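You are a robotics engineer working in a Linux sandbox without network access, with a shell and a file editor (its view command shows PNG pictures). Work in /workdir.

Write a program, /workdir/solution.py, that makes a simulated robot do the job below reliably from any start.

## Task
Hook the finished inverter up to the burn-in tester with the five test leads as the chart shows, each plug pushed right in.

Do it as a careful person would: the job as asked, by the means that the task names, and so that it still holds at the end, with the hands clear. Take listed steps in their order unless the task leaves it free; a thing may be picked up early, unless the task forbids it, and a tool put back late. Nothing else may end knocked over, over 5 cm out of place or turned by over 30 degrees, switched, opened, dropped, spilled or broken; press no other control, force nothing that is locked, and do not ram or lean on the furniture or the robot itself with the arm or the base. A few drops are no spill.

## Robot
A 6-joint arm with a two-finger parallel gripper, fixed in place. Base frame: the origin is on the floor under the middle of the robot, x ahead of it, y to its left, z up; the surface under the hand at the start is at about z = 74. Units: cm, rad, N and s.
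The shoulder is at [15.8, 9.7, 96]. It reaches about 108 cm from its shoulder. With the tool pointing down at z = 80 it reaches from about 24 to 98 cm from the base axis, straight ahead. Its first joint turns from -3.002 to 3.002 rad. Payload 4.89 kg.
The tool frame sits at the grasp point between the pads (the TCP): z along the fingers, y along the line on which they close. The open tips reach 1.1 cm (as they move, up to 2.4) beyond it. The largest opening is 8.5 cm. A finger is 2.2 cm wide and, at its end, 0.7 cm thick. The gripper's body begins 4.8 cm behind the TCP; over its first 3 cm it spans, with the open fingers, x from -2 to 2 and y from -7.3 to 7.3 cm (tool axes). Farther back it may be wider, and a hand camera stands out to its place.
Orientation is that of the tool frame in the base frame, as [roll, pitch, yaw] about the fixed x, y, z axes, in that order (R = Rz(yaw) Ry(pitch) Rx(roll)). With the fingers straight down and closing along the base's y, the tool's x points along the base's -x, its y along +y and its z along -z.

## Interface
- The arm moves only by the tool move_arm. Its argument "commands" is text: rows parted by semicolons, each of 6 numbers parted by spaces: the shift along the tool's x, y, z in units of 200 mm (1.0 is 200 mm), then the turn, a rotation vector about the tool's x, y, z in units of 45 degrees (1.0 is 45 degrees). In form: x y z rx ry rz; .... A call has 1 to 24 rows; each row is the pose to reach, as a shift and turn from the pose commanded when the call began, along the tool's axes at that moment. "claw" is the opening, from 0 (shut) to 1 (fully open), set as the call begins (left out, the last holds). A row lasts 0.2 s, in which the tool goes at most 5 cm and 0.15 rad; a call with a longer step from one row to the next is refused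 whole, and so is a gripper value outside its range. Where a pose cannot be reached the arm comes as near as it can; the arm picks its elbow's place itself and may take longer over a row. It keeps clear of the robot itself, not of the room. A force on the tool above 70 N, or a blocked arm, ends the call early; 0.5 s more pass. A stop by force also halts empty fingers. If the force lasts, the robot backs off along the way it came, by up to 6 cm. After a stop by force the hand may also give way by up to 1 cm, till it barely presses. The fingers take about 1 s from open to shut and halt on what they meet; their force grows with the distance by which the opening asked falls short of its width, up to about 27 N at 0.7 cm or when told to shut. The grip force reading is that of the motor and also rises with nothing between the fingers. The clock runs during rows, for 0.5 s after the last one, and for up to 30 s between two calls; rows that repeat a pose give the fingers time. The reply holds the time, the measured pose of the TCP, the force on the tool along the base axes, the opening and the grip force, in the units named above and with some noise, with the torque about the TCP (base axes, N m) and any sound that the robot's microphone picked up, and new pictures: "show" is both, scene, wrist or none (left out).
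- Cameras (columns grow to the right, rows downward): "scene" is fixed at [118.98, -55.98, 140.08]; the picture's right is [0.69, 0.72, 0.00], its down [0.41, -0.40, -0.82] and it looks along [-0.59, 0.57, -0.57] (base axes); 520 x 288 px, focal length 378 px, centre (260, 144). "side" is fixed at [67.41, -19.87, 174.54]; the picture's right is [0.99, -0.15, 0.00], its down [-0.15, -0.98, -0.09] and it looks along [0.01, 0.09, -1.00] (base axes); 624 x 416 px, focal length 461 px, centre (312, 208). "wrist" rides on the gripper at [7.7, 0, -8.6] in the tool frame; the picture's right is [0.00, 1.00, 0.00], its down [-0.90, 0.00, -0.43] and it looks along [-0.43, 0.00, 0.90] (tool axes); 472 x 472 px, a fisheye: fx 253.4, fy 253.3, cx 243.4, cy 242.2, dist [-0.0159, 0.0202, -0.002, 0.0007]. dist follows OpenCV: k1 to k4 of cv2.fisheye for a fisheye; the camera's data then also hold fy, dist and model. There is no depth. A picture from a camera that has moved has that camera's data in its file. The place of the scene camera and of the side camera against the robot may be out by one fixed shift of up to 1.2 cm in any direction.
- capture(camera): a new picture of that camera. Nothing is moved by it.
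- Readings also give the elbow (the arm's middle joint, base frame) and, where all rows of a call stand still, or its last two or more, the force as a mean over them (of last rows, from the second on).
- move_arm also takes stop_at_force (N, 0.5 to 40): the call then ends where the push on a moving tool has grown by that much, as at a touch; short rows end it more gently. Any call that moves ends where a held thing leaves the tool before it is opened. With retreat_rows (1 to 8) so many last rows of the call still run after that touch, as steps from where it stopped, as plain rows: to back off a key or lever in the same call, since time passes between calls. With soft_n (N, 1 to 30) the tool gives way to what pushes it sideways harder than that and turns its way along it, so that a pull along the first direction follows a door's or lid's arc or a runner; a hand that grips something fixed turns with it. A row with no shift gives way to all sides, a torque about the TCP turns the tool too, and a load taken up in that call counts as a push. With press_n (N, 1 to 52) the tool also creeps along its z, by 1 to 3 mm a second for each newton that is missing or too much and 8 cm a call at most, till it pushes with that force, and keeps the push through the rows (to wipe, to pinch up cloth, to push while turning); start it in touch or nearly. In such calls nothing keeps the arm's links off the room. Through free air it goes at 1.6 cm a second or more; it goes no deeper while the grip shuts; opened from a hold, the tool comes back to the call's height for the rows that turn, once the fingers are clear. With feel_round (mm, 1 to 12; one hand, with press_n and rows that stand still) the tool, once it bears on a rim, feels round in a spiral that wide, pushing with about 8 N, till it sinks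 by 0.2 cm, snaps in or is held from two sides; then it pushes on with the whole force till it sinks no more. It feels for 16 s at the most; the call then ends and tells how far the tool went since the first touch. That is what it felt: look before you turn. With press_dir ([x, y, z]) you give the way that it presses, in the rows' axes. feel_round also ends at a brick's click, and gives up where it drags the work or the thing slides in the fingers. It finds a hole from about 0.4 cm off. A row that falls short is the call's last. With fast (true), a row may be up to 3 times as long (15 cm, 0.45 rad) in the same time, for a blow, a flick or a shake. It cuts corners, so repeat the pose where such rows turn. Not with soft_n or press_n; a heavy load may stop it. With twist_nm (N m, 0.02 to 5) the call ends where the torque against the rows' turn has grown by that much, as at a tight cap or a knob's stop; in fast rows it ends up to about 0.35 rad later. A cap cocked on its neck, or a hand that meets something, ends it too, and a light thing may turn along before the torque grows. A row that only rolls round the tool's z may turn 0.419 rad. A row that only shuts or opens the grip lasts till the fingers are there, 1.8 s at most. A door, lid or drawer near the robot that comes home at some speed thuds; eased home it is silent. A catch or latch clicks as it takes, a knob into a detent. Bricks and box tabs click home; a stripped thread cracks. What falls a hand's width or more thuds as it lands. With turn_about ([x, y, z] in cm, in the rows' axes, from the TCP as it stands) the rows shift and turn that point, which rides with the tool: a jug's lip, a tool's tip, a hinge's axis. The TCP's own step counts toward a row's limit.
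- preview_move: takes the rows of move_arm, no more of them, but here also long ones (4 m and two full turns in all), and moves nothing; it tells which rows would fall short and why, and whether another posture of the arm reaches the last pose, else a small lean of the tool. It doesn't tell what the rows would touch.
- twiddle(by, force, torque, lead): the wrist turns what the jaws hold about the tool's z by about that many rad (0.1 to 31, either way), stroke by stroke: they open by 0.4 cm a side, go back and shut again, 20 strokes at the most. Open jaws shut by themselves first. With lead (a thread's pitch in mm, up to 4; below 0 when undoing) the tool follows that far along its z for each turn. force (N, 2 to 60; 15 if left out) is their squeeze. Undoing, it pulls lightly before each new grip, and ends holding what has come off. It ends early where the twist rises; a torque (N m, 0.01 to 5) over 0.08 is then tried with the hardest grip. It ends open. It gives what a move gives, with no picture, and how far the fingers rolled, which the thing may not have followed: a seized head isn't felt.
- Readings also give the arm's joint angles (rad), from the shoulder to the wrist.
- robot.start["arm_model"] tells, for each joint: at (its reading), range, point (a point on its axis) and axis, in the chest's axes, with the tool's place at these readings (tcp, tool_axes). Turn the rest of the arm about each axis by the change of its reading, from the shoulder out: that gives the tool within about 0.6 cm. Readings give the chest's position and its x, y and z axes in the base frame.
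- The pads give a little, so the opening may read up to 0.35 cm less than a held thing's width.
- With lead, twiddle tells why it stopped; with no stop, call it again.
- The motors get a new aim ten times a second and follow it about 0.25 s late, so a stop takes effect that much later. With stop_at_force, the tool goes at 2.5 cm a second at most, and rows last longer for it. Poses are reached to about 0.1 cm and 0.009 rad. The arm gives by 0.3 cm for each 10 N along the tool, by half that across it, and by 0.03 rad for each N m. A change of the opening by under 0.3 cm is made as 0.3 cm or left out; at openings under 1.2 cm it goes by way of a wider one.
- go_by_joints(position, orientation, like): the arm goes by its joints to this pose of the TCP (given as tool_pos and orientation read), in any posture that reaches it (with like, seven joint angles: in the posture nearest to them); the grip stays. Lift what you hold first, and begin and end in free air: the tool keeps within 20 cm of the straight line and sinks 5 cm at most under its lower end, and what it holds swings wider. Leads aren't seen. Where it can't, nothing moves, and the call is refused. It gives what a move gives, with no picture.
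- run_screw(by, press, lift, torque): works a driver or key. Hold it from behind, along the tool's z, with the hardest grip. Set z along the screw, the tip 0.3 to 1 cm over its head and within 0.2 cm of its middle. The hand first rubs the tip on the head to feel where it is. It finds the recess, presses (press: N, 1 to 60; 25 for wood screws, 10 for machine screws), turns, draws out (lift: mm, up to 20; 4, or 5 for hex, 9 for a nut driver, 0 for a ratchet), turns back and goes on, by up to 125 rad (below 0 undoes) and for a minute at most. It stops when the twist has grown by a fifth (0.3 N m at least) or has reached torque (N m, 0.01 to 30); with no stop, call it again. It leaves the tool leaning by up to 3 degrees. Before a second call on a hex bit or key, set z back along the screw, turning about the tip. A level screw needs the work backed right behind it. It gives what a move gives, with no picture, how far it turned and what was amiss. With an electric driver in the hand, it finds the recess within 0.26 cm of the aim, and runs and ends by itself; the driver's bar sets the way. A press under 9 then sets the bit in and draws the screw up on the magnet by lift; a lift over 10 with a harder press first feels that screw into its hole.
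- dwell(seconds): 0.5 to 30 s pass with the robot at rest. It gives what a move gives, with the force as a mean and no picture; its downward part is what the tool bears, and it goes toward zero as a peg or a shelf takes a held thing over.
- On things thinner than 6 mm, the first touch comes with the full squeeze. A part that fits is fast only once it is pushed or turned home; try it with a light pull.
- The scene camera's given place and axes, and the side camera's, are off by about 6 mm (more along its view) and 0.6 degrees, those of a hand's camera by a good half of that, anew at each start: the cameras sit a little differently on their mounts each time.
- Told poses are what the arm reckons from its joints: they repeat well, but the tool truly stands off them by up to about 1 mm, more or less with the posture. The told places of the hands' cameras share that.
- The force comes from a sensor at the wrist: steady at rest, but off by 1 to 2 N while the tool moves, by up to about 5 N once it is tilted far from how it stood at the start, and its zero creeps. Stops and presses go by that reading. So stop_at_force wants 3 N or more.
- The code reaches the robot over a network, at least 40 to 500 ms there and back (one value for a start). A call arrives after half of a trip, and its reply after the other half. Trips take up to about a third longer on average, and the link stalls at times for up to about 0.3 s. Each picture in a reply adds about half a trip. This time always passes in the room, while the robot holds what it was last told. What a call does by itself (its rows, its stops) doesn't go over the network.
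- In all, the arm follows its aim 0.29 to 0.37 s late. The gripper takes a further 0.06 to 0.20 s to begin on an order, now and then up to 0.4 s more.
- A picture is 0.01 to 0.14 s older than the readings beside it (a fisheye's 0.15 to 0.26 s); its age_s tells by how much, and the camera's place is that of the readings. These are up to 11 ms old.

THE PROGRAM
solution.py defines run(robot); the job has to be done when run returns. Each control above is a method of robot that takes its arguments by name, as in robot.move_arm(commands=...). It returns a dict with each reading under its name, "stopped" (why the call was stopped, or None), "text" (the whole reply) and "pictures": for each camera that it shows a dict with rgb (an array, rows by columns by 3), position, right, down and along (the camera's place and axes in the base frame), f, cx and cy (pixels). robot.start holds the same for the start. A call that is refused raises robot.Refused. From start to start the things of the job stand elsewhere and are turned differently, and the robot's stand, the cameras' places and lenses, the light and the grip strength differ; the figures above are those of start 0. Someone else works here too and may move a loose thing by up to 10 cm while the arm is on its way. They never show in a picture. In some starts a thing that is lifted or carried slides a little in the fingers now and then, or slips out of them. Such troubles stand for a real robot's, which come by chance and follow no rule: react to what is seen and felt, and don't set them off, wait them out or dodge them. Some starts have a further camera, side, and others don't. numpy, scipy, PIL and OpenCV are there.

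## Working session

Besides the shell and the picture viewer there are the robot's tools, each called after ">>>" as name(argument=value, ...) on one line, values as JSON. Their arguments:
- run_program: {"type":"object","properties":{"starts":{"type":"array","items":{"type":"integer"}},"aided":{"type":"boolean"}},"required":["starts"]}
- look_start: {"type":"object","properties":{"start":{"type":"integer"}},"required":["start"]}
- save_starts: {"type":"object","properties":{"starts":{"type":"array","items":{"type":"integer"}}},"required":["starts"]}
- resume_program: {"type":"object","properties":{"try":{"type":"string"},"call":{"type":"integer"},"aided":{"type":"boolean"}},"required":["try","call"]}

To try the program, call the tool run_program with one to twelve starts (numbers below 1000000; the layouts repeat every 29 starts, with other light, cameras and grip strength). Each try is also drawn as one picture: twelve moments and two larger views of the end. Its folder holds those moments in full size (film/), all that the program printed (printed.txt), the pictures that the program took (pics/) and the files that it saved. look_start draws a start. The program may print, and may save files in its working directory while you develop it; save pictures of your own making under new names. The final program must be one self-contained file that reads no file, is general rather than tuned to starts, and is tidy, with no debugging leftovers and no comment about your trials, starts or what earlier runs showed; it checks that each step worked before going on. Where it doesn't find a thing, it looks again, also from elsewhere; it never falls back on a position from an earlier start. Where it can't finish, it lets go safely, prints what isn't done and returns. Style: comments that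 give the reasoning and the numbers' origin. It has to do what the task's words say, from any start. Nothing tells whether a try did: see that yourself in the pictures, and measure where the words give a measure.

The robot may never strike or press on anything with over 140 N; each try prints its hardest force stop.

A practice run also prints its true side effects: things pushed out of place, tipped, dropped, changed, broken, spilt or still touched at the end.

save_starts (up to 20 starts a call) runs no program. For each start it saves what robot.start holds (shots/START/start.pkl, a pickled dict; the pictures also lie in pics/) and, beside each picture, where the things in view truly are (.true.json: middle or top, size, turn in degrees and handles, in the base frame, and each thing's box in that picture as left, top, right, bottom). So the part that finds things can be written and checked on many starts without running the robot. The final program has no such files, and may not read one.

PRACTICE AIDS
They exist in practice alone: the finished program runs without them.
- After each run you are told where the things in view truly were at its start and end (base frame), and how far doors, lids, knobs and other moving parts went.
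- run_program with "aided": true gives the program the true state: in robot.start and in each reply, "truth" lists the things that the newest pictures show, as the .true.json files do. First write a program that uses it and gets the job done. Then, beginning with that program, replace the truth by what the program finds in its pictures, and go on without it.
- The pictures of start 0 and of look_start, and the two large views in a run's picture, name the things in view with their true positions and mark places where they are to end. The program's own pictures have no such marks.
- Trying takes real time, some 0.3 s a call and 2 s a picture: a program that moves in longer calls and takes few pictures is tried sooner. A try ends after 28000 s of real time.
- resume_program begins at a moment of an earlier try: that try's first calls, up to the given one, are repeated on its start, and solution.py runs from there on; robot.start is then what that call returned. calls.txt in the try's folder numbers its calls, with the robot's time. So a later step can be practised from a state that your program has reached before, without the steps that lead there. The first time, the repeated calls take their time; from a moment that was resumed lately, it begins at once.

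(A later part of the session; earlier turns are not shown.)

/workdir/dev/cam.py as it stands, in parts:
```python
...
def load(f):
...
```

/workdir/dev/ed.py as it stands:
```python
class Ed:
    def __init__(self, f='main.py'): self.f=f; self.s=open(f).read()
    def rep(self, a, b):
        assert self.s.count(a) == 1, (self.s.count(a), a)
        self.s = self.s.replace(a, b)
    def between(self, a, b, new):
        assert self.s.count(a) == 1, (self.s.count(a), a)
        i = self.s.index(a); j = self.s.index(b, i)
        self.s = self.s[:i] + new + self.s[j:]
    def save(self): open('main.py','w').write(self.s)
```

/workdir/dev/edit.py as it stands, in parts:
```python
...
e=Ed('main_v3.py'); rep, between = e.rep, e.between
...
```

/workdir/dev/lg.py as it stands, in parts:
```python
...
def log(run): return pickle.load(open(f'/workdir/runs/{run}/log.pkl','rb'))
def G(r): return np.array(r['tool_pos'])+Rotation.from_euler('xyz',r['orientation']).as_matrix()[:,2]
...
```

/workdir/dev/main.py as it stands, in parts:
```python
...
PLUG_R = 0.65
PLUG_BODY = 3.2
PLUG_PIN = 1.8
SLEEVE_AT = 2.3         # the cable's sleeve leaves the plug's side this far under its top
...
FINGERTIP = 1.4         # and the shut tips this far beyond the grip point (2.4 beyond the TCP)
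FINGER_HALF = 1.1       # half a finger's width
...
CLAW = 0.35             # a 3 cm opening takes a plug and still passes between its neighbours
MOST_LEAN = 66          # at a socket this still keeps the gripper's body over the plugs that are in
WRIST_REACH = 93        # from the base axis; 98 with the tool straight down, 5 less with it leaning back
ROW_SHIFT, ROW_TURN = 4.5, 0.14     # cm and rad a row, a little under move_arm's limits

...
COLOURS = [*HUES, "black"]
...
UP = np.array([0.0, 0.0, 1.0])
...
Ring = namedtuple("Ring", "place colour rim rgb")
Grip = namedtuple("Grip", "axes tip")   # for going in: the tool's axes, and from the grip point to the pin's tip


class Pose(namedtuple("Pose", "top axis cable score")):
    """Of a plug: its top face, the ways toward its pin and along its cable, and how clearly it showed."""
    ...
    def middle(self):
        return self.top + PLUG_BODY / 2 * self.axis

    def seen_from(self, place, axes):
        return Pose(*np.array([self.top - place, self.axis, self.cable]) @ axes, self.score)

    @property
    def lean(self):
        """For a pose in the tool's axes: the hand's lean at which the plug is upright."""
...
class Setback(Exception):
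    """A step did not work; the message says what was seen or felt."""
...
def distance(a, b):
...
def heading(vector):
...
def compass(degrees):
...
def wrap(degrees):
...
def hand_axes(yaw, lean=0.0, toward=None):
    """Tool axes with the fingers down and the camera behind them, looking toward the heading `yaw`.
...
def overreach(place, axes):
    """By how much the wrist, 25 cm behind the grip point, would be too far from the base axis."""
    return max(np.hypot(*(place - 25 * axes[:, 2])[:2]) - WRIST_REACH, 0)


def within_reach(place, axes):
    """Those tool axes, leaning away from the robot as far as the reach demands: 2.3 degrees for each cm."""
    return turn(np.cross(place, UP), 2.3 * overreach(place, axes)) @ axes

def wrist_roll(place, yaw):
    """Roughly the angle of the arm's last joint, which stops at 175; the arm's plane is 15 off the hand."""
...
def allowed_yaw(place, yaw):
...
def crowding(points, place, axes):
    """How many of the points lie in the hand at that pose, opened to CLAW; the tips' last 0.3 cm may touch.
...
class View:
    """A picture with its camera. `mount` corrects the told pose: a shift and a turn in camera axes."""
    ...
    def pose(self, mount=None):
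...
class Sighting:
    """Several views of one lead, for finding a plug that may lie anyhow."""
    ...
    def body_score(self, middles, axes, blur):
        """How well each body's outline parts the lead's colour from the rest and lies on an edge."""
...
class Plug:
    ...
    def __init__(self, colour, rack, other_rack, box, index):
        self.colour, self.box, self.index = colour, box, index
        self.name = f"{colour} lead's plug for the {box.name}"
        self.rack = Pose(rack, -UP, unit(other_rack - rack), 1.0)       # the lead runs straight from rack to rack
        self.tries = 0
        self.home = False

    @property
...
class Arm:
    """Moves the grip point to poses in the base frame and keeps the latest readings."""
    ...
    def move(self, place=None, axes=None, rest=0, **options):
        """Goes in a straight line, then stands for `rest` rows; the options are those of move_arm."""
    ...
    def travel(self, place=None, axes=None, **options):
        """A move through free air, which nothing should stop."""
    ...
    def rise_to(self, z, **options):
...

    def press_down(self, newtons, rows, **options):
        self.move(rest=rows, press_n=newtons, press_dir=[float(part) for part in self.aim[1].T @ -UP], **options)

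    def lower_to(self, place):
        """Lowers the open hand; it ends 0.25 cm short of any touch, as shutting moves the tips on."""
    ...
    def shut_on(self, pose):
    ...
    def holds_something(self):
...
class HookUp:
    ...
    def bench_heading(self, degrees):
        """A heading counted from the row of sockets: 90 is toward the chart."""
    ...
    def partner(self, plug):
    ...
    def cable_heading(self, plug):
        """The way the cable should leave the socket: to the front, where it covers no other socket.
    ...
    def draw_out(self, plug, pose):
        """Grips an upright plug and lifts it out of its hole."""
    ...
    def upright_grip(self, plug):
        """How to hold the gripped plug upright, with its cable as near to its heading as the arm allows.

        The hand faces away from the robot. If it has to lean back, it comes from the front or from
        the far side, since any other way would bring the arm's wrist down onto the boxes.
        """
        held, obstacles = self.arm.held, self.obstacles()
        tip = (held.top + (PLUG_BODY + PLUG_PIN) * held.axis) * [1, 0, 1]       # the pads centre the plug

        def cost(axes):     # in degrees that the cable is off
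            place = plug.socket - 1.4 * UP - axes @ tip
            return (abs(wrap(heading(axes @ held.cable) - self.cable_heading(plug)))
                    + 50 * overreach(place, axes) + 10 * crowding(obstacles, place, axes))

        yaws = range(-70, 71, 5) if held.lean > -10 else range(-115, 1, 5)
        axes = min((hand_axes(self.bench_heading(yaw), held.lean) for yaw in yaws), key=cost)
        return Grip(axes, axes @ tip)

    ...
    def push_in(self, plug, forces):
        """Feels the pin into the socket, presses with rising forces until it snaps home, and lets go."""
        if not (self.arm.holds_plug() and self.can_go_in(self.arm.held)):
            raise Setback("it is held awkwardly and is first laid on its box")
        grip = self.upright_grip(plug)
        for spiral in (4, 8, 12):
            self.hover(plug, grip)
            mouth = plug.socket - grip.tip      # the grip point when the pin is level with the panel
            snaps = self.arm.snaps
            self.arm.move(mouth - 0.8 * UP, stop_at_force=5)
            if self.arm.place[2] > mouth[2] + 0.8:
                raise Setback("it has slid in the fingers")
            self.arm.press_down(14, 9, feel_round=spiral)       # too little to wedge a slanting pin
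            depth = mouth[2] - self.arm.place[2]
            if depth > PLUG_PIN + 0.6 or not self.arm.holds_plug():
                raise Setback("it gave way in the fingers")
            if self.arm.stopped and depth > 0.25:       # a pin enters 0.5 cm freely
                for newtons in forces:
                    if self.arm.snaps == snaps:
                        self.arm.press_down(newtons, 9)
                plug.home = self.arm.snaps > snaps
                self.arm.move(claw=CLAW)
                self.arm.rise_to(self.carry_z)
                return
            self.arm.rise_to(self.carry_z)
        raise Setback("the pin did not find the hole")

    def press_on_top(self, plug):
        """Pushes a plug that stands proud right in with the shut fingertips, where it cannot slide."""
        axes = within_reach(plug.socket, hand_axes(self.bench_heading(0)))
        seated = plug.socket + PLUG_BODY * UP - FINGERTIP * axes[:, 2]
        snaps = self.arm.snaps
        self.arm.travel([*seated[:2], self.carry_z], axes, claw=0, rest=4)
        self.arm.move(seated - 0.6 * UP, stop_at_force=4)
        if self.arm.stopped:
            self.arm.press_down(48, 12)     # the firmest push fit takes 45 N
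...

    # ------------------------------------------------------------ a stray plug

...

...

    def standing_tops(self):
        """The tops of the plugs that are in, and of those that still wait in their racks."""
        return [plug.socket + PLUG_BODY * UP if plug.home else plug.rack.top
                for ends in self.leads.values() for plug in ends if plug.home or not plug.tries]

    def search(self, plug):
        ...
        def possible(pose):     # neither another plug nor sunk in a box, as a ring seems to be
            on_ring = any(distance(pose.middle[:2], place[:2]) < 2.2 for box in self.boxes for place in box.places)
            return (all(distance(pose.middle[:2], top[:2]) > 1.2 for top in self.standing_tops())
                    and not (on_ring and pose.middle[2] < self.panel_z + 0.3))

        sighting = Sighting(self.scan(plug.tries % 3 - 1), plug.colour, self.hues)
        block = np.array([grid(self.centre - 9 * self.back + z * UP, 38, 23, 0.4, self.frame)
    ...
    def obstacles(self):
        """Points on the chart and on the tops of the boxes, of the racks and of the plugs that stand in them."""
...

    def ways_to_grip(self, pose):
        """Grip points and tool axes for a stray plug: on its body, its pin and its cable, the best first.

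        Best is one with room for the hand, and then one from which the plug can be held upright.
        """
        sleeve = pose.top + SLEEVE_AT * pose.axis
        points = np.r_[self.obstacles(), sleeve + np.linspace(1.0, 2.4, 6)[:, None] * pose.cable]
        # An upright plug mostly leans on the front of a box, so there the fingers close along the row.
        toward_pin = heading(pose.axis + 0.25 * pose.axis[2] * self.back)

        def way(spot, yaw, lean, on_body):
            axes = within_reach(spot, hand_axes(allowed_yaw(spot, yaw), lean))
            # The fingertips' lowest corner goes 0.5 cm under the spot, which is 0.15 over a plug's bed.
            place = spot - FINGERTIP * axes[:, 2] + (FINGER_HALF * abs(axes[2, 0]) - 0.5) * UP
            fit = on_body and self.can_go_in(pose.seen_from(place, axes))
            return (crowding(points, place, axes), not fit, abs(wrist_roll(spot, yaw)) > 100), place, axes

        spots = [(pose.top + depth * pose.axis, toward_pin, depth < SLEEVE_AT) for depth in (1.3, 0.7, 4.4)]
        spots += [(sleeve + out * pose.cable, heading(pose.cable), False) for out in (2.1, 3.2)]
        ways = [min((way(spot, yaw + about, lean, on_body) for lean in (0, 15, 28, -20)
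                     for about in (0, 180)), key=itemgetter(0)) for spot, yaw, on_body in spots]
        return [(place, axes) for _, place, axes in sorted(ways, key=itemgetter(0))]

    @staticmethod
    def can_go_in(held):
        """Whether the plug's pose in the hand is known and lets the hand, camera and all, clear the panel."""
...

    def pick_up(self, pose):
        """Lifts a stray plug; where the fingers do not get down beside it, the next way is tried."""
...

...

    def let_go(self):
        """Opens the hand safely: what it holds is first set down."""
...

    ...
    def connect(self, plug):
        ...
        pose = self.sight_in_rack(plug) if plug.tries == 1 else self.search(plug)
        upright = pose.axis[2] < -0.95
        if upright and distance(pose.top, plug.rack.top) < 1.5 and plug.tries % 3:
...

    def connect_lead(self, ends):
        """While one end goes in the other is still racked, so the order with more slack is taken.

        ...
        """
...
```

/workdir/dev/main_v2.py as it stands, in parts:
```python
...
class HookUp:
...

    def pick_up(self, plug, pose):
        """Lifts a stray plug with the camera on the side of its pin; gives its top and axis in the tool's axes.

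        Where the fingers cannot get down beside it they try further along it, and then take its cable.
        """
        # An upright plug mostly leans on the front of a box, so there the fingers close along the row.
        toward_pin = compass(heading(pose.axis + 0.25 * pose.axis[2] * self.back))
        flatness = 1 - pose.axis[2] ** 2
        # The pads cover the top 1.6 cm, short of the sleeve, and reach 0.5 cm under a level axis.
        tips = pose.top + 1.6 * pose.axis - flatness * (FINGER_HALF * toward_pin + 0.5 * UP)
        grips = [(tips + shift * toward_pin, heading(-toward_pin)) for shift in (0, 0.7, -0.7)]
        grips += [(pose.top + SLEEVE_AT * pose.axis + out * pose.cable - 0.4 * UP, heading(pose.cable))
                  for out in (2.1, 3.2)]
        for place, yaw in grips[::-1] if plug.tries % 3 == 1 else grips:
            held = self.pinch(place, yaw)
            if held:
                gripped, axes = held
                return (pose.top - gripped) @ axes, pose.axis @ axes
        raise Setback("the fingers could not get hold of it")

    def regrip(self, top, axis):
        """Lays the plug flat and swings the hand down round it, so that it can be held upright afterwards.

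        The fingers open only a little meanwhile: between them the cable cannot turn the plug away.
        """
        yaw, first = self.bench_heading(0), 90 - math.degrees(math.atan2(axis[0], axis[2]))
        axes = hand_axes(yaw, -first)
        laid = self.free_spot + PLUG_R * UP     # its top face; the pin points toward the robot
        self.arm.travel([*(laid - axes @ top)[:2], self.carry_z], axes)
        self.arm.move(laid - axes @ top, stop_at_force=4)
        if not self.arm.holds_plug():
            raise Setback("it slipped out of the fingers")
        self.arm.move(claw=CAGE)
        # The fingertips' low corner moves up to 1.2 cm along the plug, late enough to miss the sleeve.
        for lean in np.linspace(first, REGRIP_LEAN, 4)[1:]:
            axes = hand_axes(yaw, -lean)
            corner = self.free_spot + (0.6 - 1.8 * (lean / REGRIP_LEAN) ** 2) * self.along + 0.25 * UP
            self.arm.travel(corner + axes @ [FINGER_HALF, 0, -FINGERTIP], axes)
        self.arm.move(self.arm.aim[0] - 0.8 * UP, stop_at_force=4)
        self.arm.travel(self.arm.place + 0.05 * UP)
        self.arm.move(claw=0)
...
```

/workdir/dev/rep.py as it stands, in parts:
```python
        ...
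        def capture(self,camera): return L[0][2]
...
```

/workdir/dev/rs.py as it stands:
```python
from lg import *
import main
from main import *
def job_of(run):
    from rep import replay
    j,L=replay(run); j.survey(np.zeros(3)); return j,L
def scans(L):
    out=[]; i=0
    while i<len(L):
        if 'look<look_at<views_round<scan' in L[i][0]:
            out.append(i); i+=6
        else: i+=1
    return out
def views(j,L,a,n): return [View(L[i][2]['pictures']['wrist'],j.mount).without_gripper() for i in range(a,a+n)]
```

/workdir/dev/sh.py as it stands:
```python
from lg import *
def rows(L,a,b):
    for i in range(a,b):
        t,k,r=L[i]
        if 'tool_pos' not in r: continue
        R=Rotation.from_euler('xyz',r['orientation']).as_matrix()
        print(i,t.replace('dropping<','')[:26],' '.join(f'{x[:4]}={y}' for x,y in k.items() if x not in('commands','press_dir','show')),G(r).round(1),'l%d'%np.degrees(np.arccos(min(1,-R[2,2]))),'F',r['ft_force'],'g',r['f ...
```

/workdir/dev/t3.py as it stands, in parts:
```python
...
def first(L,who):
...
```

```bash
cd /workdir/dev; cat > ih.py <<'E'
from rs import *
import pickle
D=pickle.load(open('ih.pkl','rb'))
def frame(r):
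    R=Rotation.from_euler('xyz',r['orientation']).as_matrix(); return G(r),R
def fit(d,reach):
    held=Pose(*d['held']); view=View(d['hover']['pictures']['wrist'],d['mount'])
    place,R=frame(d['hover'])
    s=Sighting([view],d['who'].split()[0],d['hues'])
    way=np.cross(R[:,1],-UP)
    tip0=R@((held.top+5*held.axis)*[1,0,1])
    nominal=R@np.array([0,0,0])
    u,a=np.meshgrid(np.arange(-2,2,0.04),np.radians(np.arange(-30,30.1,1.5)))
    axes=(np.sin(a)[...,None]*way-np.cos(a)[...,None]*UP).reshape(-1,3)
    lean=math.degrees(math.acos(-R[2,2]))
    tips=(place+R[:,2]*0+u[...,None]*way-reach*UP).reshape(-1,3)
    sc=s.body_score(tips-3.4*axes,axes,0.08)
    b=sc.argmax()
    return u.ravel()[b]-tip0@way, math.degrees(a.ravel()[b])-math.degrees(math.asin((R@held.axis)@way)), sc[b], -tip0[2]
if __name__=='__main__':
  E=[]
  for d in D:
    held=Pose(*d['held']); place,R=frame(d['hover'])
    reach=-(R@(held.top+5*held.axis))[2]
    tr=G(d['touch'])[2]-d['panel']
    du,da,sc,_=fit(d,reach)
    odd=d['forced'] or d['dip']<.75
    if odd: print(d['run'],d['who'],'forced' if d['forced'] else 'dip','err %.2f %d sc %.2f'%(du,da,sc),'reach %.2f touch %.2f'%(reach,tr),'with touch %.2f %d'%fit(d,tr)[:2],(d['feel'] or '')[15:30])
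    else: E.append((d['who'],du,da,sc,tr-reach))
  for w in sorted({e[0] for e in E}):
    print(w,' '.join('%.1f/%d'%e[1:3] for e in E if e[0]==w))
  print(np.percentile([e[4] for e in E],[2,25,50,75,98]))
E
time python ih.py
```

```text
013_start211 red T dip err -0.57 -30 sc 0.72 reach 3.82 touch 5.71 with touch -1.57 -22 
014_start213 black T dip err -0.16 -29 sc 0.79 reach 3.75 touch 5.64 with touch -1.92 -29 
015_start211 blue I forced err 3.06 -6 sc 0.68 reach 3.98 touch 4.26 with touch 2.94 -6 
015_start211 black I forced err 1.96 -17 sc 0.85 reach 4.95 touch 4.98 with touch 1.92 -17 
015_start213 blue I dip err 1.78 -25 sc 0.83 reach 3.79 touch 3.43 with touch 1.94 -25 10: it sank and
015_start213 blue T dip err -0.85 -10 sc 0.74 reach 3.81 touch 3.79 with touch -0.85 -10 10: it sank and
015_start213 brown I forced err 2.28 -20 sc 0.81 reach 3.88 touch 4.06 with touch 2.20 -20 10: it sank and
015_start213 brown T dip err -1.25 -20 sc 0.69 reach 3.84 touch 4.06 with touch -1.81 -23 
015_start215 blue T forced err 0.44 18 sc 0.65 reach 3.96 touch 3.97 with touch 0.44 18 
015_start219 green I forced err 2.22 -13 sc 0.92 reach 4.67 touch 4.85 with touch 2.66 -9 
015_start219 blue I forced err 2.57 -8 sc 0.80 reach 4.60 touch 4.77 with touch 2.53 -8 
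015_start221 green T forced err -1.52 -33 sc 0.71 reach 4.02 touch 4.09 with touch -1.48 -32 
015_start221 blue I forced err 0.62 -36 sc 0.87 reach 4.75 touch 4.89 with touch -1.62 -42 
015_start223 green T forced err -1.53 -37 sc 0.83 reach 4.41 touch 4.46 with touch -1.61 -37 
015_start223 blue I forced err 2.56 -11 sc 0.83 reach 4.83 touch 4.89 with touch 2.52 -11 
black I 1.9/-22 1.9/-23 1.7/-26 1.8/-25 2.0/-23 2.0/-22
black T -1.6/-25 -1.1/-17 -0.2/-14 -1.8/-25 -1.5/-24 -0.2/-13 -1.1/-21 -1.0/-19
blue I -0.1/-7 1.9/-22 2.0/-24 1.8/-25 2.0/-24 1.9/-23 0.1/0 1.9/-22 1.8/-23 2.0/-24
blue T -1.7/-25 -2.0/-17 -1.0/-20 -0.6/-1 0.8/30 -1.5/-25 0.6/25 -1.8/19 0.4/17 -2.0/-27 -0.4/-4 0.7/25
brown I -0.8/-9 1.6/-25 1.8/-25 1.7/-25 1.8/-25 2.0/-23 -1.6/-26 1.9/-22 2.0/-22 2.0/-25
brown T -0.9/-14 -0.7/-21 -0.4/-7 0.9/27 -1.3/-16 -1.6/-25 -0.9/-19 -0.4/-1 -0.6/-3
green I -1.2/-15 1.5/-25 1.9/-22 1.7/-25 2.0/-23 1.8/-25 1.8/-21 1.8/-22 1.9/-22 1.8/-24 1.8/-22 1.9/-22 1.9/-24 1.9/-24 1.7/-24
green T 0.9/27 -0.8/-25 -1.8/-25 -1.6/-26 0.9/25 -1.4/-23 0.1/0 0.8/27 -1.2/-29 -1.6/-24 0.5/27 1.0/20 -1.0/-26 -1.2/-22
red I -0.2/-4 1.6/-25 1.8/-25 1.9/-23 -0.2/1
red T -0.8/-4 -1.5/-17 -0.3/4
[-0.84 -0.63 -0.52 -0.34  0.  ]
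real	0m4.260s
user	0m3.233s
sys	0m1.161s
```

```bash
cd /workdir/dev; cat > t9.py <<'E'
from sh import *
import glob,os,collections
C=collections.Counter()
for p in sorted(glob.glob('/workdir/runs/01[345]*/log.pkl')):
    run=os.path.basename(os.path.dirname(p)); L=log(run)
    for i,(t,k,r) in enumerate(L):
        if 'feel_round' in k:
            R=Rotation.from_euler('xyz',r['orientation']).as_matrix(); lean=-R[2,2]<.8
            C[(bool(lean),k['feel_round'],bool(r['stopped']))]+=1
            if lean: print(run[-3:],t[:8],k['feel_round'],r.get('the tool went since the first touch'),'z %.2f'%G(L[i-1][2])[2],bool(r['stopped']))
print(sorted(C.items()))
L=log('015_start211')
i=[i for i,(t,k,r) in enumerate(L) if k.get('press_n')==30]
for n in i[:2]: rows(L,n-2,n+4)
E
python t9.py
```

```text
213 brown T  4 [0.0, -0.04, -0.67] z 82.84 True
213 black T  4 [-0.06, 0.02, -0.7] z 82.94 True
214 blue T p 4 [0.18, 0.11, -0.68] z 83.68 True
214 black I  4 [-0.11, -0.22, -1.02] z 83.12 True
215 green I  4 [0.21, 0.02, -0.84] z 83.02 True
216 green I  4 [-0.07, -0.22, -0.76] z 83.09 True
217 brown I  4 [-0.03, -0.12, -0.92] z 83.02 True
217 black I  4 [0.0, -0.05, -0.78] z 82.91 True
218 blue I p 4 [-0.11, -0.22, -1.39] z 83.27 True
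218 red I pr 4 [-0.03, -0.05, -0.73] z 83.03 True
211 blue I p 4 [0.0, -0.07, -0.66] z 82.93 True
211 black I  4 [0.05, 0.06, -1.12] z 82.87 True
213 blue I p 4 [0.08, 0.06, -0.94] z 82.75 True
213 brown T  4 [-0.08, 0.06, -0.31] z 83.43 False
213 brown T  8 [0.0, -0.63, -0.18] z 83.09 False
213 brown T  12 [-0.15, -0.68, -0.05] z 82.90 False
219 green I  4 [0.04, -0.08, -0.85] z 82.90 True
219 blue I p 4 [0.02, -0.07, -0.6] z 82.86 True
219 brown I  4 [-0.17, -0.18, -0.19] z 84.22 True
219 brown I  4 [0.01, 0.02, -0.44] z 82.69 True
221 green T  4 [-0.04, -0.19, -1.39] z 83.76 True
221 blue I p 4 [-0.01, -0.01, -0.73] z 83.05 True
221 brown I  4 [-0.07, -0.07, -0.69] z 82.78 True
223 green T  4 [-0.01, 0.02, -0.27] z 83.74 True
223 green T  4 [0.01, 0.06, -0.1] z 83.63 False
223 green T  8 [-0.09, -0.67, -0.03] z 83.54 False
223 green T  12 [-0.6, 0.1, -0.02] z 83.51 False
223 green T  4 [0.1, -0.05, -0.66] z 83.72 True
[((False, 4, False), 16), ((False, 4, True), 103), ((False, 8, False), 8), ((False, 8, True), 6), ((False, 12, False), 7), ((False, 12, True), 1), ((True, 4, False), 2), ((True, 4, True), 22), ((True, 8, False), 2), ((True, 12, False), 2)]
22 green I push_in<connect<co stop=5 [69.7 18.5 82.7] l0 F [0.2, -0.4, -0.4] g 1.23 37.0  2: the force on the tool 
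23 green I press_down<push_in pres=14 feel=4 [69.7 18.6 81.8] l0 F [0.0, -1.0, 0.5] g 1.23 36.5  10: it sank and bears aga
24 green I press_down<push_in pres=30 [69.7 18.6 81.3] l0 F [-8.3, -0.9, 29.6] g 1.23 36.9 snap 
25 green I push_in<connect<co claw=0.35 [69.7 18.6 81.3] l0 F [-0.1, 0.0, -0.1] g 3.04 0.1  
26 green I rise_to<push_in<co  [69.7 18.6 86. ] l0 F [-0.3, -0.1, -0.3] g 3.04 0.0  
27 green T rise_to<sight_in_r  [69.8 18.5 87.5] l0 F [0.3, 0.0, -0.4] g 3.04 0.0  
36 green T push_in<connect<co stop=5 [79.6 18.8 82.6] l19 F [-1.0, 0.1, 0.3] g 1.23 36.8  2: the force on the tool 
37 green T press_down<push_in pres=14 feel=4 [79.6 18.8 81.8] l20 F [-0.8, 0.0, 0.1] g 1.23 37.1  10: it sank and bears aga
38 green T press_down<push_in pres=30 [79.6 18.8 81.3] l20 F [-8.2, 1.2, 30.5] g 1.23 36.9 snap 
39 green T push_in<connect<co claw=0.35 [79.6 18.8 81.3] l20 F [-0.9, -0.2, 0.1] g 3.04 0.0  
40 green T rise_to<push_in<co  [79.6 18.8 86. ] l20 F [-1.2, -0.3, -0.5] g 3.04 0.1  
41 blue I rise_to<sight_in_ra  [79.6 18.7 87.5] l20 F [-0.8, -0.3, -0.1] g 3.04 0.0  
```

```bash
cd /workdir/dev; cat > t9.py <<'E'
from sh import *
import glob,os,collections
for p in sorted(glob.glob('/workdir/runs/01[345]*/log.pkl')):
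    run=os.path.basename(os.path.dirname(p)); L=log(run)
    for i,(t,k,r) in enumerate(L):
        if 'feel_round' in k:
            R=Rotation.from_euler('xyz',r['orientation']).as_matrix(); lean=-R[2,2]<.8
            if not lean and k['feel_round']==8:
                a=L[i-4][2]
                print(run,i,t[:8],'1st',G(L[i-5][2]),a.get('the tool went since the first touch'),bool(a['stopped']),'| 2nd',G(L[i-1][2]),r.get('the tool went since the first touch'),bool(r['stopped']))
E
python t9.py
```

```text
013_start211 571 red T pr 1st [79.83 24.77 84.07] None False | 2nd [79.55 24.82 84.03] [-0.18, 0.34, -2.95] True
013_start211 1274 brown T  1st [89.63 17.69 84.46] None False | 2nd [89.31 18.02 84.39] [0.06, 0.42, -3.36] True
013_start211 1323 brown T  1st [89.39 17.83 83.1 ] None False | 2nd [89.4  18.05 83.11] [0.08, 0.51, -0.55] False
013_start212 399 brown T  1st [94.56  3.09 84.38] None False | 2nd [94.37  3.07 84.3 ] [0.55, 0.52, -3.28] True
013_start212 766 green T  1st [83.75  2.84 84.21] None False | 2nd [83.71  3.08 84.21] [-0.31, 0.38, -0.4] False
013_start212 1307 red T pr 1st [83.81  8.25 84.35] None False | 2nd [83.45  8.42 84.37] [-0.37, -0.71, -3.31] True
014_start213 203 black T  1st [85.18 19.25 84.16] None False | 2nd [84.82 19.69 84.12] [-0.32, 0.35, -3.23] True
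015_start211 56 blue I p 1st [65.55 18.59 83.43] [0.0, 0.02, -0.08] False | 2nd [65.51 18.64 83.38] [-0.6, 0.13, -0.05] False
015_start213 82 blue I p 1st [65.54 13.39 82.41] [-0.11, -0.17, -0.03] True | 2nd [65.54 13.4  82.37] [-0.06, -0.12, -0.01] True
015_start213 163 brown T  1st [90.21 13.47 83.04] [-0.05, 0.0, -0.22] False | 2nd [90.26 13.37 82.82] [-0.58, -0.19, -0.11] False
015_start215 69 blue T p 1st [84.79 -1.46 83.26] [0.04, 0.06, -0.1] False | 2nd [84.76 -1.43 83.12] [-0.64, 0.11, -0.07] False
015_start219 89 blue I p 1st [65.46 18.59 83.8 ] [0.46, -0.14, -0.56] False | 2nd [65.46 18.53 83.2 ] [0.19, 0.49, -0.65] False
015_start221 41 green T  1st [79.65 13.65 83.2 ] [-0.04, 0.03, -0.03] False | 2nd [79.69 13.66 83.18] [-0.1, -0.65, -0.02] False
015_start223 41 green T  1st [74.51  8.7  83.72] [-0.03, 0.01, -0.07] False | 2nd [74.49  8.62 83.65] [-0.61, 0.15, -0.04] False
```

```bash
cd /workdir/dev; sed -n 203,210p ../runs/015_start213/calls.txt | cut -c1-150; cat > st.py <<'E'

def run(robot):
    robot.start['pictures']=robot.capture(camera='wrist')['pictures']
    arm=Arm(robot); ims=[]
    def test(name):
        arm.move(claw=0,rest=2); g=arm.gap
        arm.move(claw=CLAW,rest=3,show='wrist'); ims.append(arm.reply['pictures']['wrist']['rgb'][150:400,120:370,::-1])
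        print(name,'gap',g,arm.place.round(1),arm.reply['ft_force']); cv2.imwrite('a.png',np.hstack(ims))
        return g>0.15
    p=arm.place.copy()
    test('first')
    arm.move(claw=1,rest=5)
    if not test('wide'): return
    arm.move(claw=0.5)
    robot.move_arm(commands=';'.join(['0 0.1 0 0 0 0','0 -0.1 0 0 0 0']*3+['0 0 0 0 0 0']),fast=True)
    if not test('shake'): return
    arm.move(claw=0.6); arm.move(p-8*UP,stop_at_force=6); print(arm.place,arm.reply['ft_force'])
    arm.move(arm.place-2*arm.axes[:,1],press_n=6); print(arm.place,arm.reply['ft_force']); arm.move(p)
    if not test('scrape -y'): return
E
cat main.py st.py > ../solution.py
```

```text
203 561.1 s move_arm
204 565.0 s move_arm
205 568.9 s move_arm
206 570.5 s move_arm
207 571.9 s move_arm
208 573.1 s move_arm
209 576.3 s move_arm
210 578.3 s move_arm
```

>>> resume_program(try="015_start213", call=207)

```text
start 213: the program ran to its end; ended at 607 s after 16 calls; force stops 1, the hardest at 70 N; side effects: bt brown tester plug is still touched; bt brown lead is still touched; picture: runs/016_start213/film.png
truly, at the start (base frame, cm): red test lead middle [74.0, -4.7, 75.1]; red plug middle [53.5, -4.8, 76.9], turned 0.0 degrees; red plug middle [94.5, -4.8, 76.9], turned 180.0 degrees; black test lead middle [74.0, -2.0, 75.0]; black plug middle [50.9, -2.1, 76.9], turned 0.0 degrees; black plug middle [97.1, -2.1, 76.9], turned 180.0 degrees; brown test lead middle [74.0, 0.7, 75.1]; brown plug middle [53.5, 0.6, 76.9], turned 0.0 degrees; brown plug middle [94.5, 0.6, 76.9], turned 180.0 degrees; blue test lead middle [74.0, 3.4, 75.0]; blue plug middle [50.9, 3.3, 76.9], turned 0.0 degrees; blue plug middle [97.1, 3.3, 76.9], turned 180.0 degrees; green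 test lead middle [74.0, 6.1, 75.1]; green plug middle [53.5, 6.0, 76.9], turned 0.0 degrees; green plug middle [94.5, 6.0, 76.9], turned 180.0 degrees
truly, at the end (base frame, cm): red test lead middle [74.0, -4.7, 75.1]; red plug middle [53.5, -4.8, 76.9], turned 0.0 degrees; red plug middle [94.5, -4.8, 76.9], turned 180.0 degrees; black test lead middle [74.0, -2.2, 75.0]; black plug middle [50.9, -2.1, 76.9], turned 2.0 degrees; black plug middle [97.1, -2.1, 76.9], turned 179.0 degrees; brown test lead middle [77.0, 8.6, 79.3]; brown plug middle [61.3, 13.6, 79.9], turned -67.0 degrees; brown plug middle [88.4, 17.5, 86.2], turned -87.0 degrees; blue test lead middle [75.8, 3.2, 76.7]; blue plug middle [65.5, 13.6, 79.9], turned -41.0 degrees; blue plug middle [84.8, 13.6, 79.9], turned -102.0 degrees; green test lead middle [74.4, 5.1, 76.3]; green plug middle [69.7, 13.6, 79.9], turned -78.0 degrees; green plug middle [79.5, 13.6, 79.9], turned -103.0 degrees; burn-in tester middle [87.5, 16.6, 76.6], turned 0.0 degrees
first gap 1.24 [87.4 18.2 87.2] [-0.4, -0.2, -0.6]
wide gap 1.24 [87.4 18.3 87.3] [-0.4, -0.2, -0.5]
shake gap 1.24 [87.3 18.3 87.3] [-0.2, -0.3, -0.5]
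[87.39986226 18.23158669 80.22000127] [-0.3, 0.1, 1.1]
[87.56968929 16.33357918 80.18000645] [-1.6, 1.3, 3.7]
scrape -y gap 1.24 [87.3 18.3 87. ] [0.1, 0.0, -0.7]
```

```bash
cd /workdir/dev; cp main.py main_v4.py; cat > e1.py <<'E'
from ed import Ed
e=Ed()
e.rep('''WRIST_REACH = 93        # from the base axis; 98 with the tool straight down, 5 less with it leaning back
''','')
e.rep('''    """By how much the wrist, 25 cm behind the grip point, would be too far from the base axis."""
    return max(np.hypot(*(place - 25 * axes[:, 2])[:2]) - WRIST_REACH, 0)
''','''    """By how much the wrist, 25 cm behind the grip point, would be too far from the base axis.

    Of the 98 cm that the task gives, 10 are a short link that tilts with the tool; 0.5 are kept in hand.
    """
    tilt = math.atan2(compass(heading(place)) @ axes[:, 2], -axes[2, 2])
    return max(np.hypot(*(place - 25 * axes[:, 2])[:2]) - 87.5 - 10 * math.cos(tilt), 0)
''')
e.rep('''Grip = namedtuple("Grip", "axes tip")   # for going in: the tool's axes, and from the grip point to the pin's tip
''','''Grip = namedtuple("Grip", "axes tip")   # for going in: the tool's axes, and from the grip point to the pin's tip
Way = namedtuple("Way", "drawbacks place axes")     # to take a stray plug; the gravest drawback comes first
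''')
e.rep('''        return self.top + PLUG_BODY / 2 * self.axis

''','''        return self.top + PLUG_BODY / 2 * self.axis

    @property
    def tip(self):
        return self.top + (PLUG_BODY + PLUG_PIN) * self.axis

''')
e.rep('''        self.tries = 0
        self.home''','''        self.tries = 0
        self.misses = 0     # grips and presses in a row that came to nothing
        self.home''')
e.rep('''    def press_down(self, newtons, rows, **options):
        self.move(rest=rows,''','''    def press_down(self, newtons, rows, shift=0.0, **options):
        self.move(self.aim[0] + shift, rest=rows,''')
e.rep('''        tip = (held.top + (PLUG_BODY + PLUG_PIN) * held.axis) * [1, 0, 1]       # the pads centre the plug
''','''        tip = held.tip * [1, 0, 1]      # the pads centre the plug
''')
e.rep('for spiral in (4, 8, 12):','for spiral in (4, 8):')
e.rep('''            if self.arm.stopped and depth > 0.25:       # a pin enters 0.5 cm freely
''','''            # A pin enters 0.5 cm freely; one that is caught twice higher up has slid out of the fingers a bit.
            if self.arm.stopped and (depth > 0.25 or spiral > 4):
''')
e.between('    def press_on_top(','    # ------------------------------------------------------------ a stray plug','''    def press_on_top(self, plug, aside=np.zeros(3)):
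        """Pushes a plug that stands proud right in with the shut fingertips, where it cannot slide.

        A slanting one would jam, so its top, `aside` of the socket, is first drawn upright.
        """
        axes = within_reach(plug.socket, hand_axes(self.bench_heading(0)))
        seated = plug.socket + PLUG_BODY * UP - FINGERTIP * axes[:, 2]
        snaps = self.arm.snaps
        self.arm.travel([*(seated + aside)[:2], self.carry_z], axes, claw=0, rest=4)
        self.arm.move(seated + aside - 0.6 * UP, stop_at_force=4)
        if self.arm.stopped:
            if aside.any():
                self.arm.press_down(8, 3)
                self.arm.press_down(8, 3, shift=-aside)
            self.arm.press_down(48, 12)     # the firmest push fit takes 45 N
            plug.home = self.arm.snaps > snaps or abs(self.arm.place[2] - seated[2]) < 0.4
        self.arm.rise_to(self.carry_z)
        if not plug.home:
            plug.misses += 1
            raise Setback("it does not sit in its socket")

''')
e.rep('''    def standing_tops(self):
        """The tops of the plugs that are in, and of those that still wait in their racks."""
        return [plug.socket + PLUG_BODY * UP if plug.home else plug.rack.top
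                for ends in self.leads.values() for plug in ends if plug.home or not plug.tries]
''','''    def standing_tops(self, colours=COLOURS):
        """The tops of the plugs that are in, and of those that still wait in their racks."""
        return [plug.socket + PLUG_BODY * UP if plug.home else plug.rack.top
                for colour in colours for plug in self.leads.get(colour, ()) if plug.home or not plug.tries]
''')
e.rep('''            return (all(distance(pose.middle[:2], top[:2]) > 1.2 for top in self.standing_tops())
                    and not (on_ring and pose.middle[2] < self.panel_z + 0.3))

''','''            return (all(distance(pose.middle[:2], top[:2]) > 1.2 for top in lookalikes)
                    and not (on_ring and pose.middle[2] < self.panel_z + 0.3))

        lookalikes = self.standing_tops(COLOURS if plug.colour == "black" else [plug.colour])
''')
e.between('    def ways_to_grip(','    @staticmethod','''    def ways_to_grip(self, pose):
        """The ways to take a stray plug: by its body, its pin and its cable, the best first.

        Best is one with room for the hand, then one where both fingers reach equally far down,
        then one from which the plug can be held upright.
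        """
        sleeve = pose.top + SLEEVE_AT * pose.axis
        points = np.r_[self.obstacles(), sleeve + np.linspace(1.0, 2.4, 6)[:, None] * pose.cable]
        # An upright plug mostly leans on the front of a box, so there the fingers close along the row.
        toward_pin = heading(pose.axis + 0.25 * pose.axis[2] * self.back)

        def way(spot, yaw, lean, on_body):
            axes = within_reach(spot, hand_axes(allowed_yaw(spot, yaw), lean))
            # The fingertips' lowest corner goes 0.5 cm under the spot, which is 0.15 over a plug's bed.
            place = spot - FINGERTIP * axes[:, 2] + (FINGER_HALF * abs(axes[2, 0]) - 0.5) * UP
            fit = on_body and self.can_go_in(pose.seen_from(place, axes))
            return Way((crowding(points, place, axes), abs(axes[2, 1]) > 0.2, not fit,
                        abs(wrist_roll(spot, yaw)) > 100), place, axes)

        spots = [(pose.top + depth * pose.axis, toward_pin, depth < SLEEVE_AT) for depth in (1.3, 0.7, 4.4)]
        spots += [(sleeve + out * pose.cable, heading(pose.cable), False) for out in (2.1, 3.2)]
        return sorted((min((way(spot, yaw + about, lean, on_body) for lean in (0, 15, 28, -20) for about in (0, 180)),
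                           key=itemgetter(0)) for spot, yaw, on_body in spots), key=itemgetter(0))

''')
e.between('    def pick_up(','    def let_go(','''    def pick_up(self, plug, pose):
        """Lifts a stray plug; each way that fails is followed by the next best."""
        ways = self.ways_to_grip(pose)
        for _ in ways:
            _, place, axes = ways[plug.misses % len(ways)]
            above = [*place[:2], self.carry_z]
            plug.misses += 1
            self.arm.travel(above, axes, claw=CLAW)
            self.arm.lower_to(place - 0.2 * UP)
            got_down = self.arm.place[2] < place[2] + 0.6
            if got_down:
                self.arm.shut_on(pose)
            self.arm.travel(above)
            if self.arm.holds_something():
                plug.misses = 0
                return
            if got_down:        # the fingers may have moved it, so it takes a new look
                break
        raise Setback("the fingers could not get hold of it")

    def free_spot(self, plug):
        """A place on the bare strip behind the front rows: between two sockets, near the plug's own."""
        spots = []
        for box in self.boxes:
            row = sorted((place for place in box.places if np.max((place - box.places) @ self.back) < 2),
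                         key=lambda place: place @ self.along)
            spots += [(a + b) / 2 + 4.7 * self.back for a, b in zip(row, row[1:])]
        # It takes 4.5 cm for a plug and a finger, and the lead stays slack toward its other end.
        return min(spots, key=lambda spot: (any(distance(spot[:2], top[:2]) < 4.5 for top in self.standing_tops()),
                                            2 * distance(spot, plug.socket) + distance(spot, self.partner(plug).socket)))

    def lay_aside(self, plug):
        """Carries the plug over a free spot and turns it so that it will lie well for the next grip.

        It may turn by 25 degrees as it settles. One that is held upright is tilted to the side where it is to fall.
        """
        held, spot = self.arm.held, self.free_spot(plug)
        wanted = self.cable_heading(plug) + 20 * (plug.tries % 3 - 1)       # a little different each time

        def lying(axes, turned=0):
            axis = compass(heading(axes @ held.axis) + turned)
            cable = np.cross(UP, axis)
            return Pose(spot + PLUG_R * UP - PLUG_BODY / 2 * axis, axis,
                        cable * math.copysign(1, cable @ axes @ held.cable), 1.0)

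        def cost(axes):     # in degrees that the cable is off
            awkward = sum(any(self.ways_to_grip(lying(axes, turned))[0].drawbacks[:3]) for turned in (-25, 0, 25))
            return abs(wrap(heading(lying(axes).cable) - wanted)) + 70 * awkward

        yaws = [yaw for yaw in range(-180, 180, 20) if abs(wrist_roll(spot, yaw)) < 150]
        axes = min((within_reach(spot, hand_axes(yaw, tilt, yaw + 90))
                    for yaw in yaws for tilt in ((-25, 25) if abs(held.lean) < 35 else (0,))), key=cost)
        self.arm.rise_to(self.carry_z)
        self.arm.travel([*(lying(axes).tip - axes @ held.tip)[:2], self.carry_z], axes)

''')
e.between('        upright = pose.axis[2] < -0.95','    def connect_lead','''        upright = pose.axis[2] < -0.92
        aside = (pose.middle - plug.socket) * [1, 1, 0]
        if upright and np.linalg.norm(aside) < 1.0 and plug.misses < 3:
            self.press_on_top(plug, 1.6 * aside)        # the top is 1.6 times as high over the panel as the middle
        elif upright and distance(pose.top, plug.rack.top) < 1.5 and plug.tries % 3:
            self.draw_out(plug, pose)
            self.push_in(plug, [30, 40])
        else:
            self.pick_up(plug, pose)
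            self.push_in(plug, [])      # held from the side, it would turn under a firm push
        if not plug.home:
            self.press_on_top(plug)

''')
e.save()
E
python e1.py; cat > t10.py <<'E'
from rs import *
import time
for run in ('015_start220','015_start211'):
  j,L=job_of(run); print(run,j.centre)
  class A: pass
  for colour in ('green','blue','brown','black','red'):
    for side in (0,1):
        plug=j.leads[colour][side]; plug.tries=1
        out=[]
        for held in (Pose(np.array([0,0,-1.2]),np.array([0,0,1.]),np.array([1.,0,0])*(1 if side else -1),1),Pose(np.array([.9,0,.6]),np.array([-.88,0,.47]),np.array([0,1.,0]),1),Pose(np.array([.9,0,.6]),np.array([-.88,0,.47]),np.array([0,-1.,0]),1)):
            j.arm.held=held; j.arm.travel=lambda p,a: out.append((round(heading(a@held.axis)),round(heading(a@held.cable))))
            t=time.time(); j.lay_aside(plug)
        print(colour,side,(j.free_spot(plug)-j.centre+[71,5.2,79.2]).round(1),out,'%.1f'%(time.time()-t))
        plug.home=True
E
time python t10.py
```

```text
015_start220 [80.91  5.18 79.09]
green 0 [62.7  8.4 79.2] [(30, -60), (140, -130), (20, -70)] 0.6
green 1 [77.2  8.3 79.2] [(-10, -100), (140, -130), (-20, -110)] 0.6
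blue 0 [62.7  8.4 79.2] [(30, -60), (140, -130), (20, -70)] 0.6
blue 1 [77.2  8.3 79.2] [(-10, -100), (140, -130), (-20, -110)] 0.6
brown 0 [58.4  8.4 79.2] [(30, -60), (140, -130), (20, -70)] 0.6
brown 1 [82.6  8.3 79.2] [(-30, -120), (100, -170), (-20, -110)] 0.6
black 0 [54.2  8.4 79.2] [(-150, -60), (140, -130), (20, -70)] 0.6
black 1 [77.2  8.3 79.2] [(130, -140), (120, -150), (-20, -110)] 0.6
red 0 [50.   8.4 79.2] [(30, -60), (140, -130), (20, -70)] 0.6
red 1 [62.7  8.4 79.2] [(130, -140), (120, -150), (-20, -110)] 0.6
015_start211 [75.93 20.15 79.17]
green 0 [62.7  8.3 79.2] [(30, -60), (140, -130), (20, -70)] 0.6
green 1 [77.3  8.4 79.2] [(150, -120), (140, -130), (-20, -110)] 0.6
blue 0 [62.7  8.3 79.2] [(30, -60), (140, -130), (20, -70)] 0.6
blue 1 [77.3  8.4 79.2] [(150, -120), (140, -130), (-20, -110)] 0.6
brown 0 [58.5  8.3 79.2] [(-150, -60), (140, -130), (20, -70)] 0.6
brown 1 [82.6  8.4 79.2] [(-10, -100), (120, -150), (-20, -110)] 0.5
black 0 [54.3  8.3 79.2] [(-150, -60), (140, -130), (20, -70)] 0.6
black 1 [77.3  8.4 79.2] [(130, -140), (120, -150), (-20, -110)] 0.6
red 0 [50.1  8.3 79.2] [(30, -60), (140, -130), (20, -70)] 0.6
red 1 [62.7  8.3 79.2] [(130, -140), (120, -150), (-20, -110)] 0.6
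real	0m52.790s
user	0m52.893s
sys	0m0.446s
```

```bash
cd /workdir/dev; cat main.py force.py spy.py > ../solution.py; python -c "import ast;ast.parse(open('../solution.py').read())"
```

```text
(no output)
```

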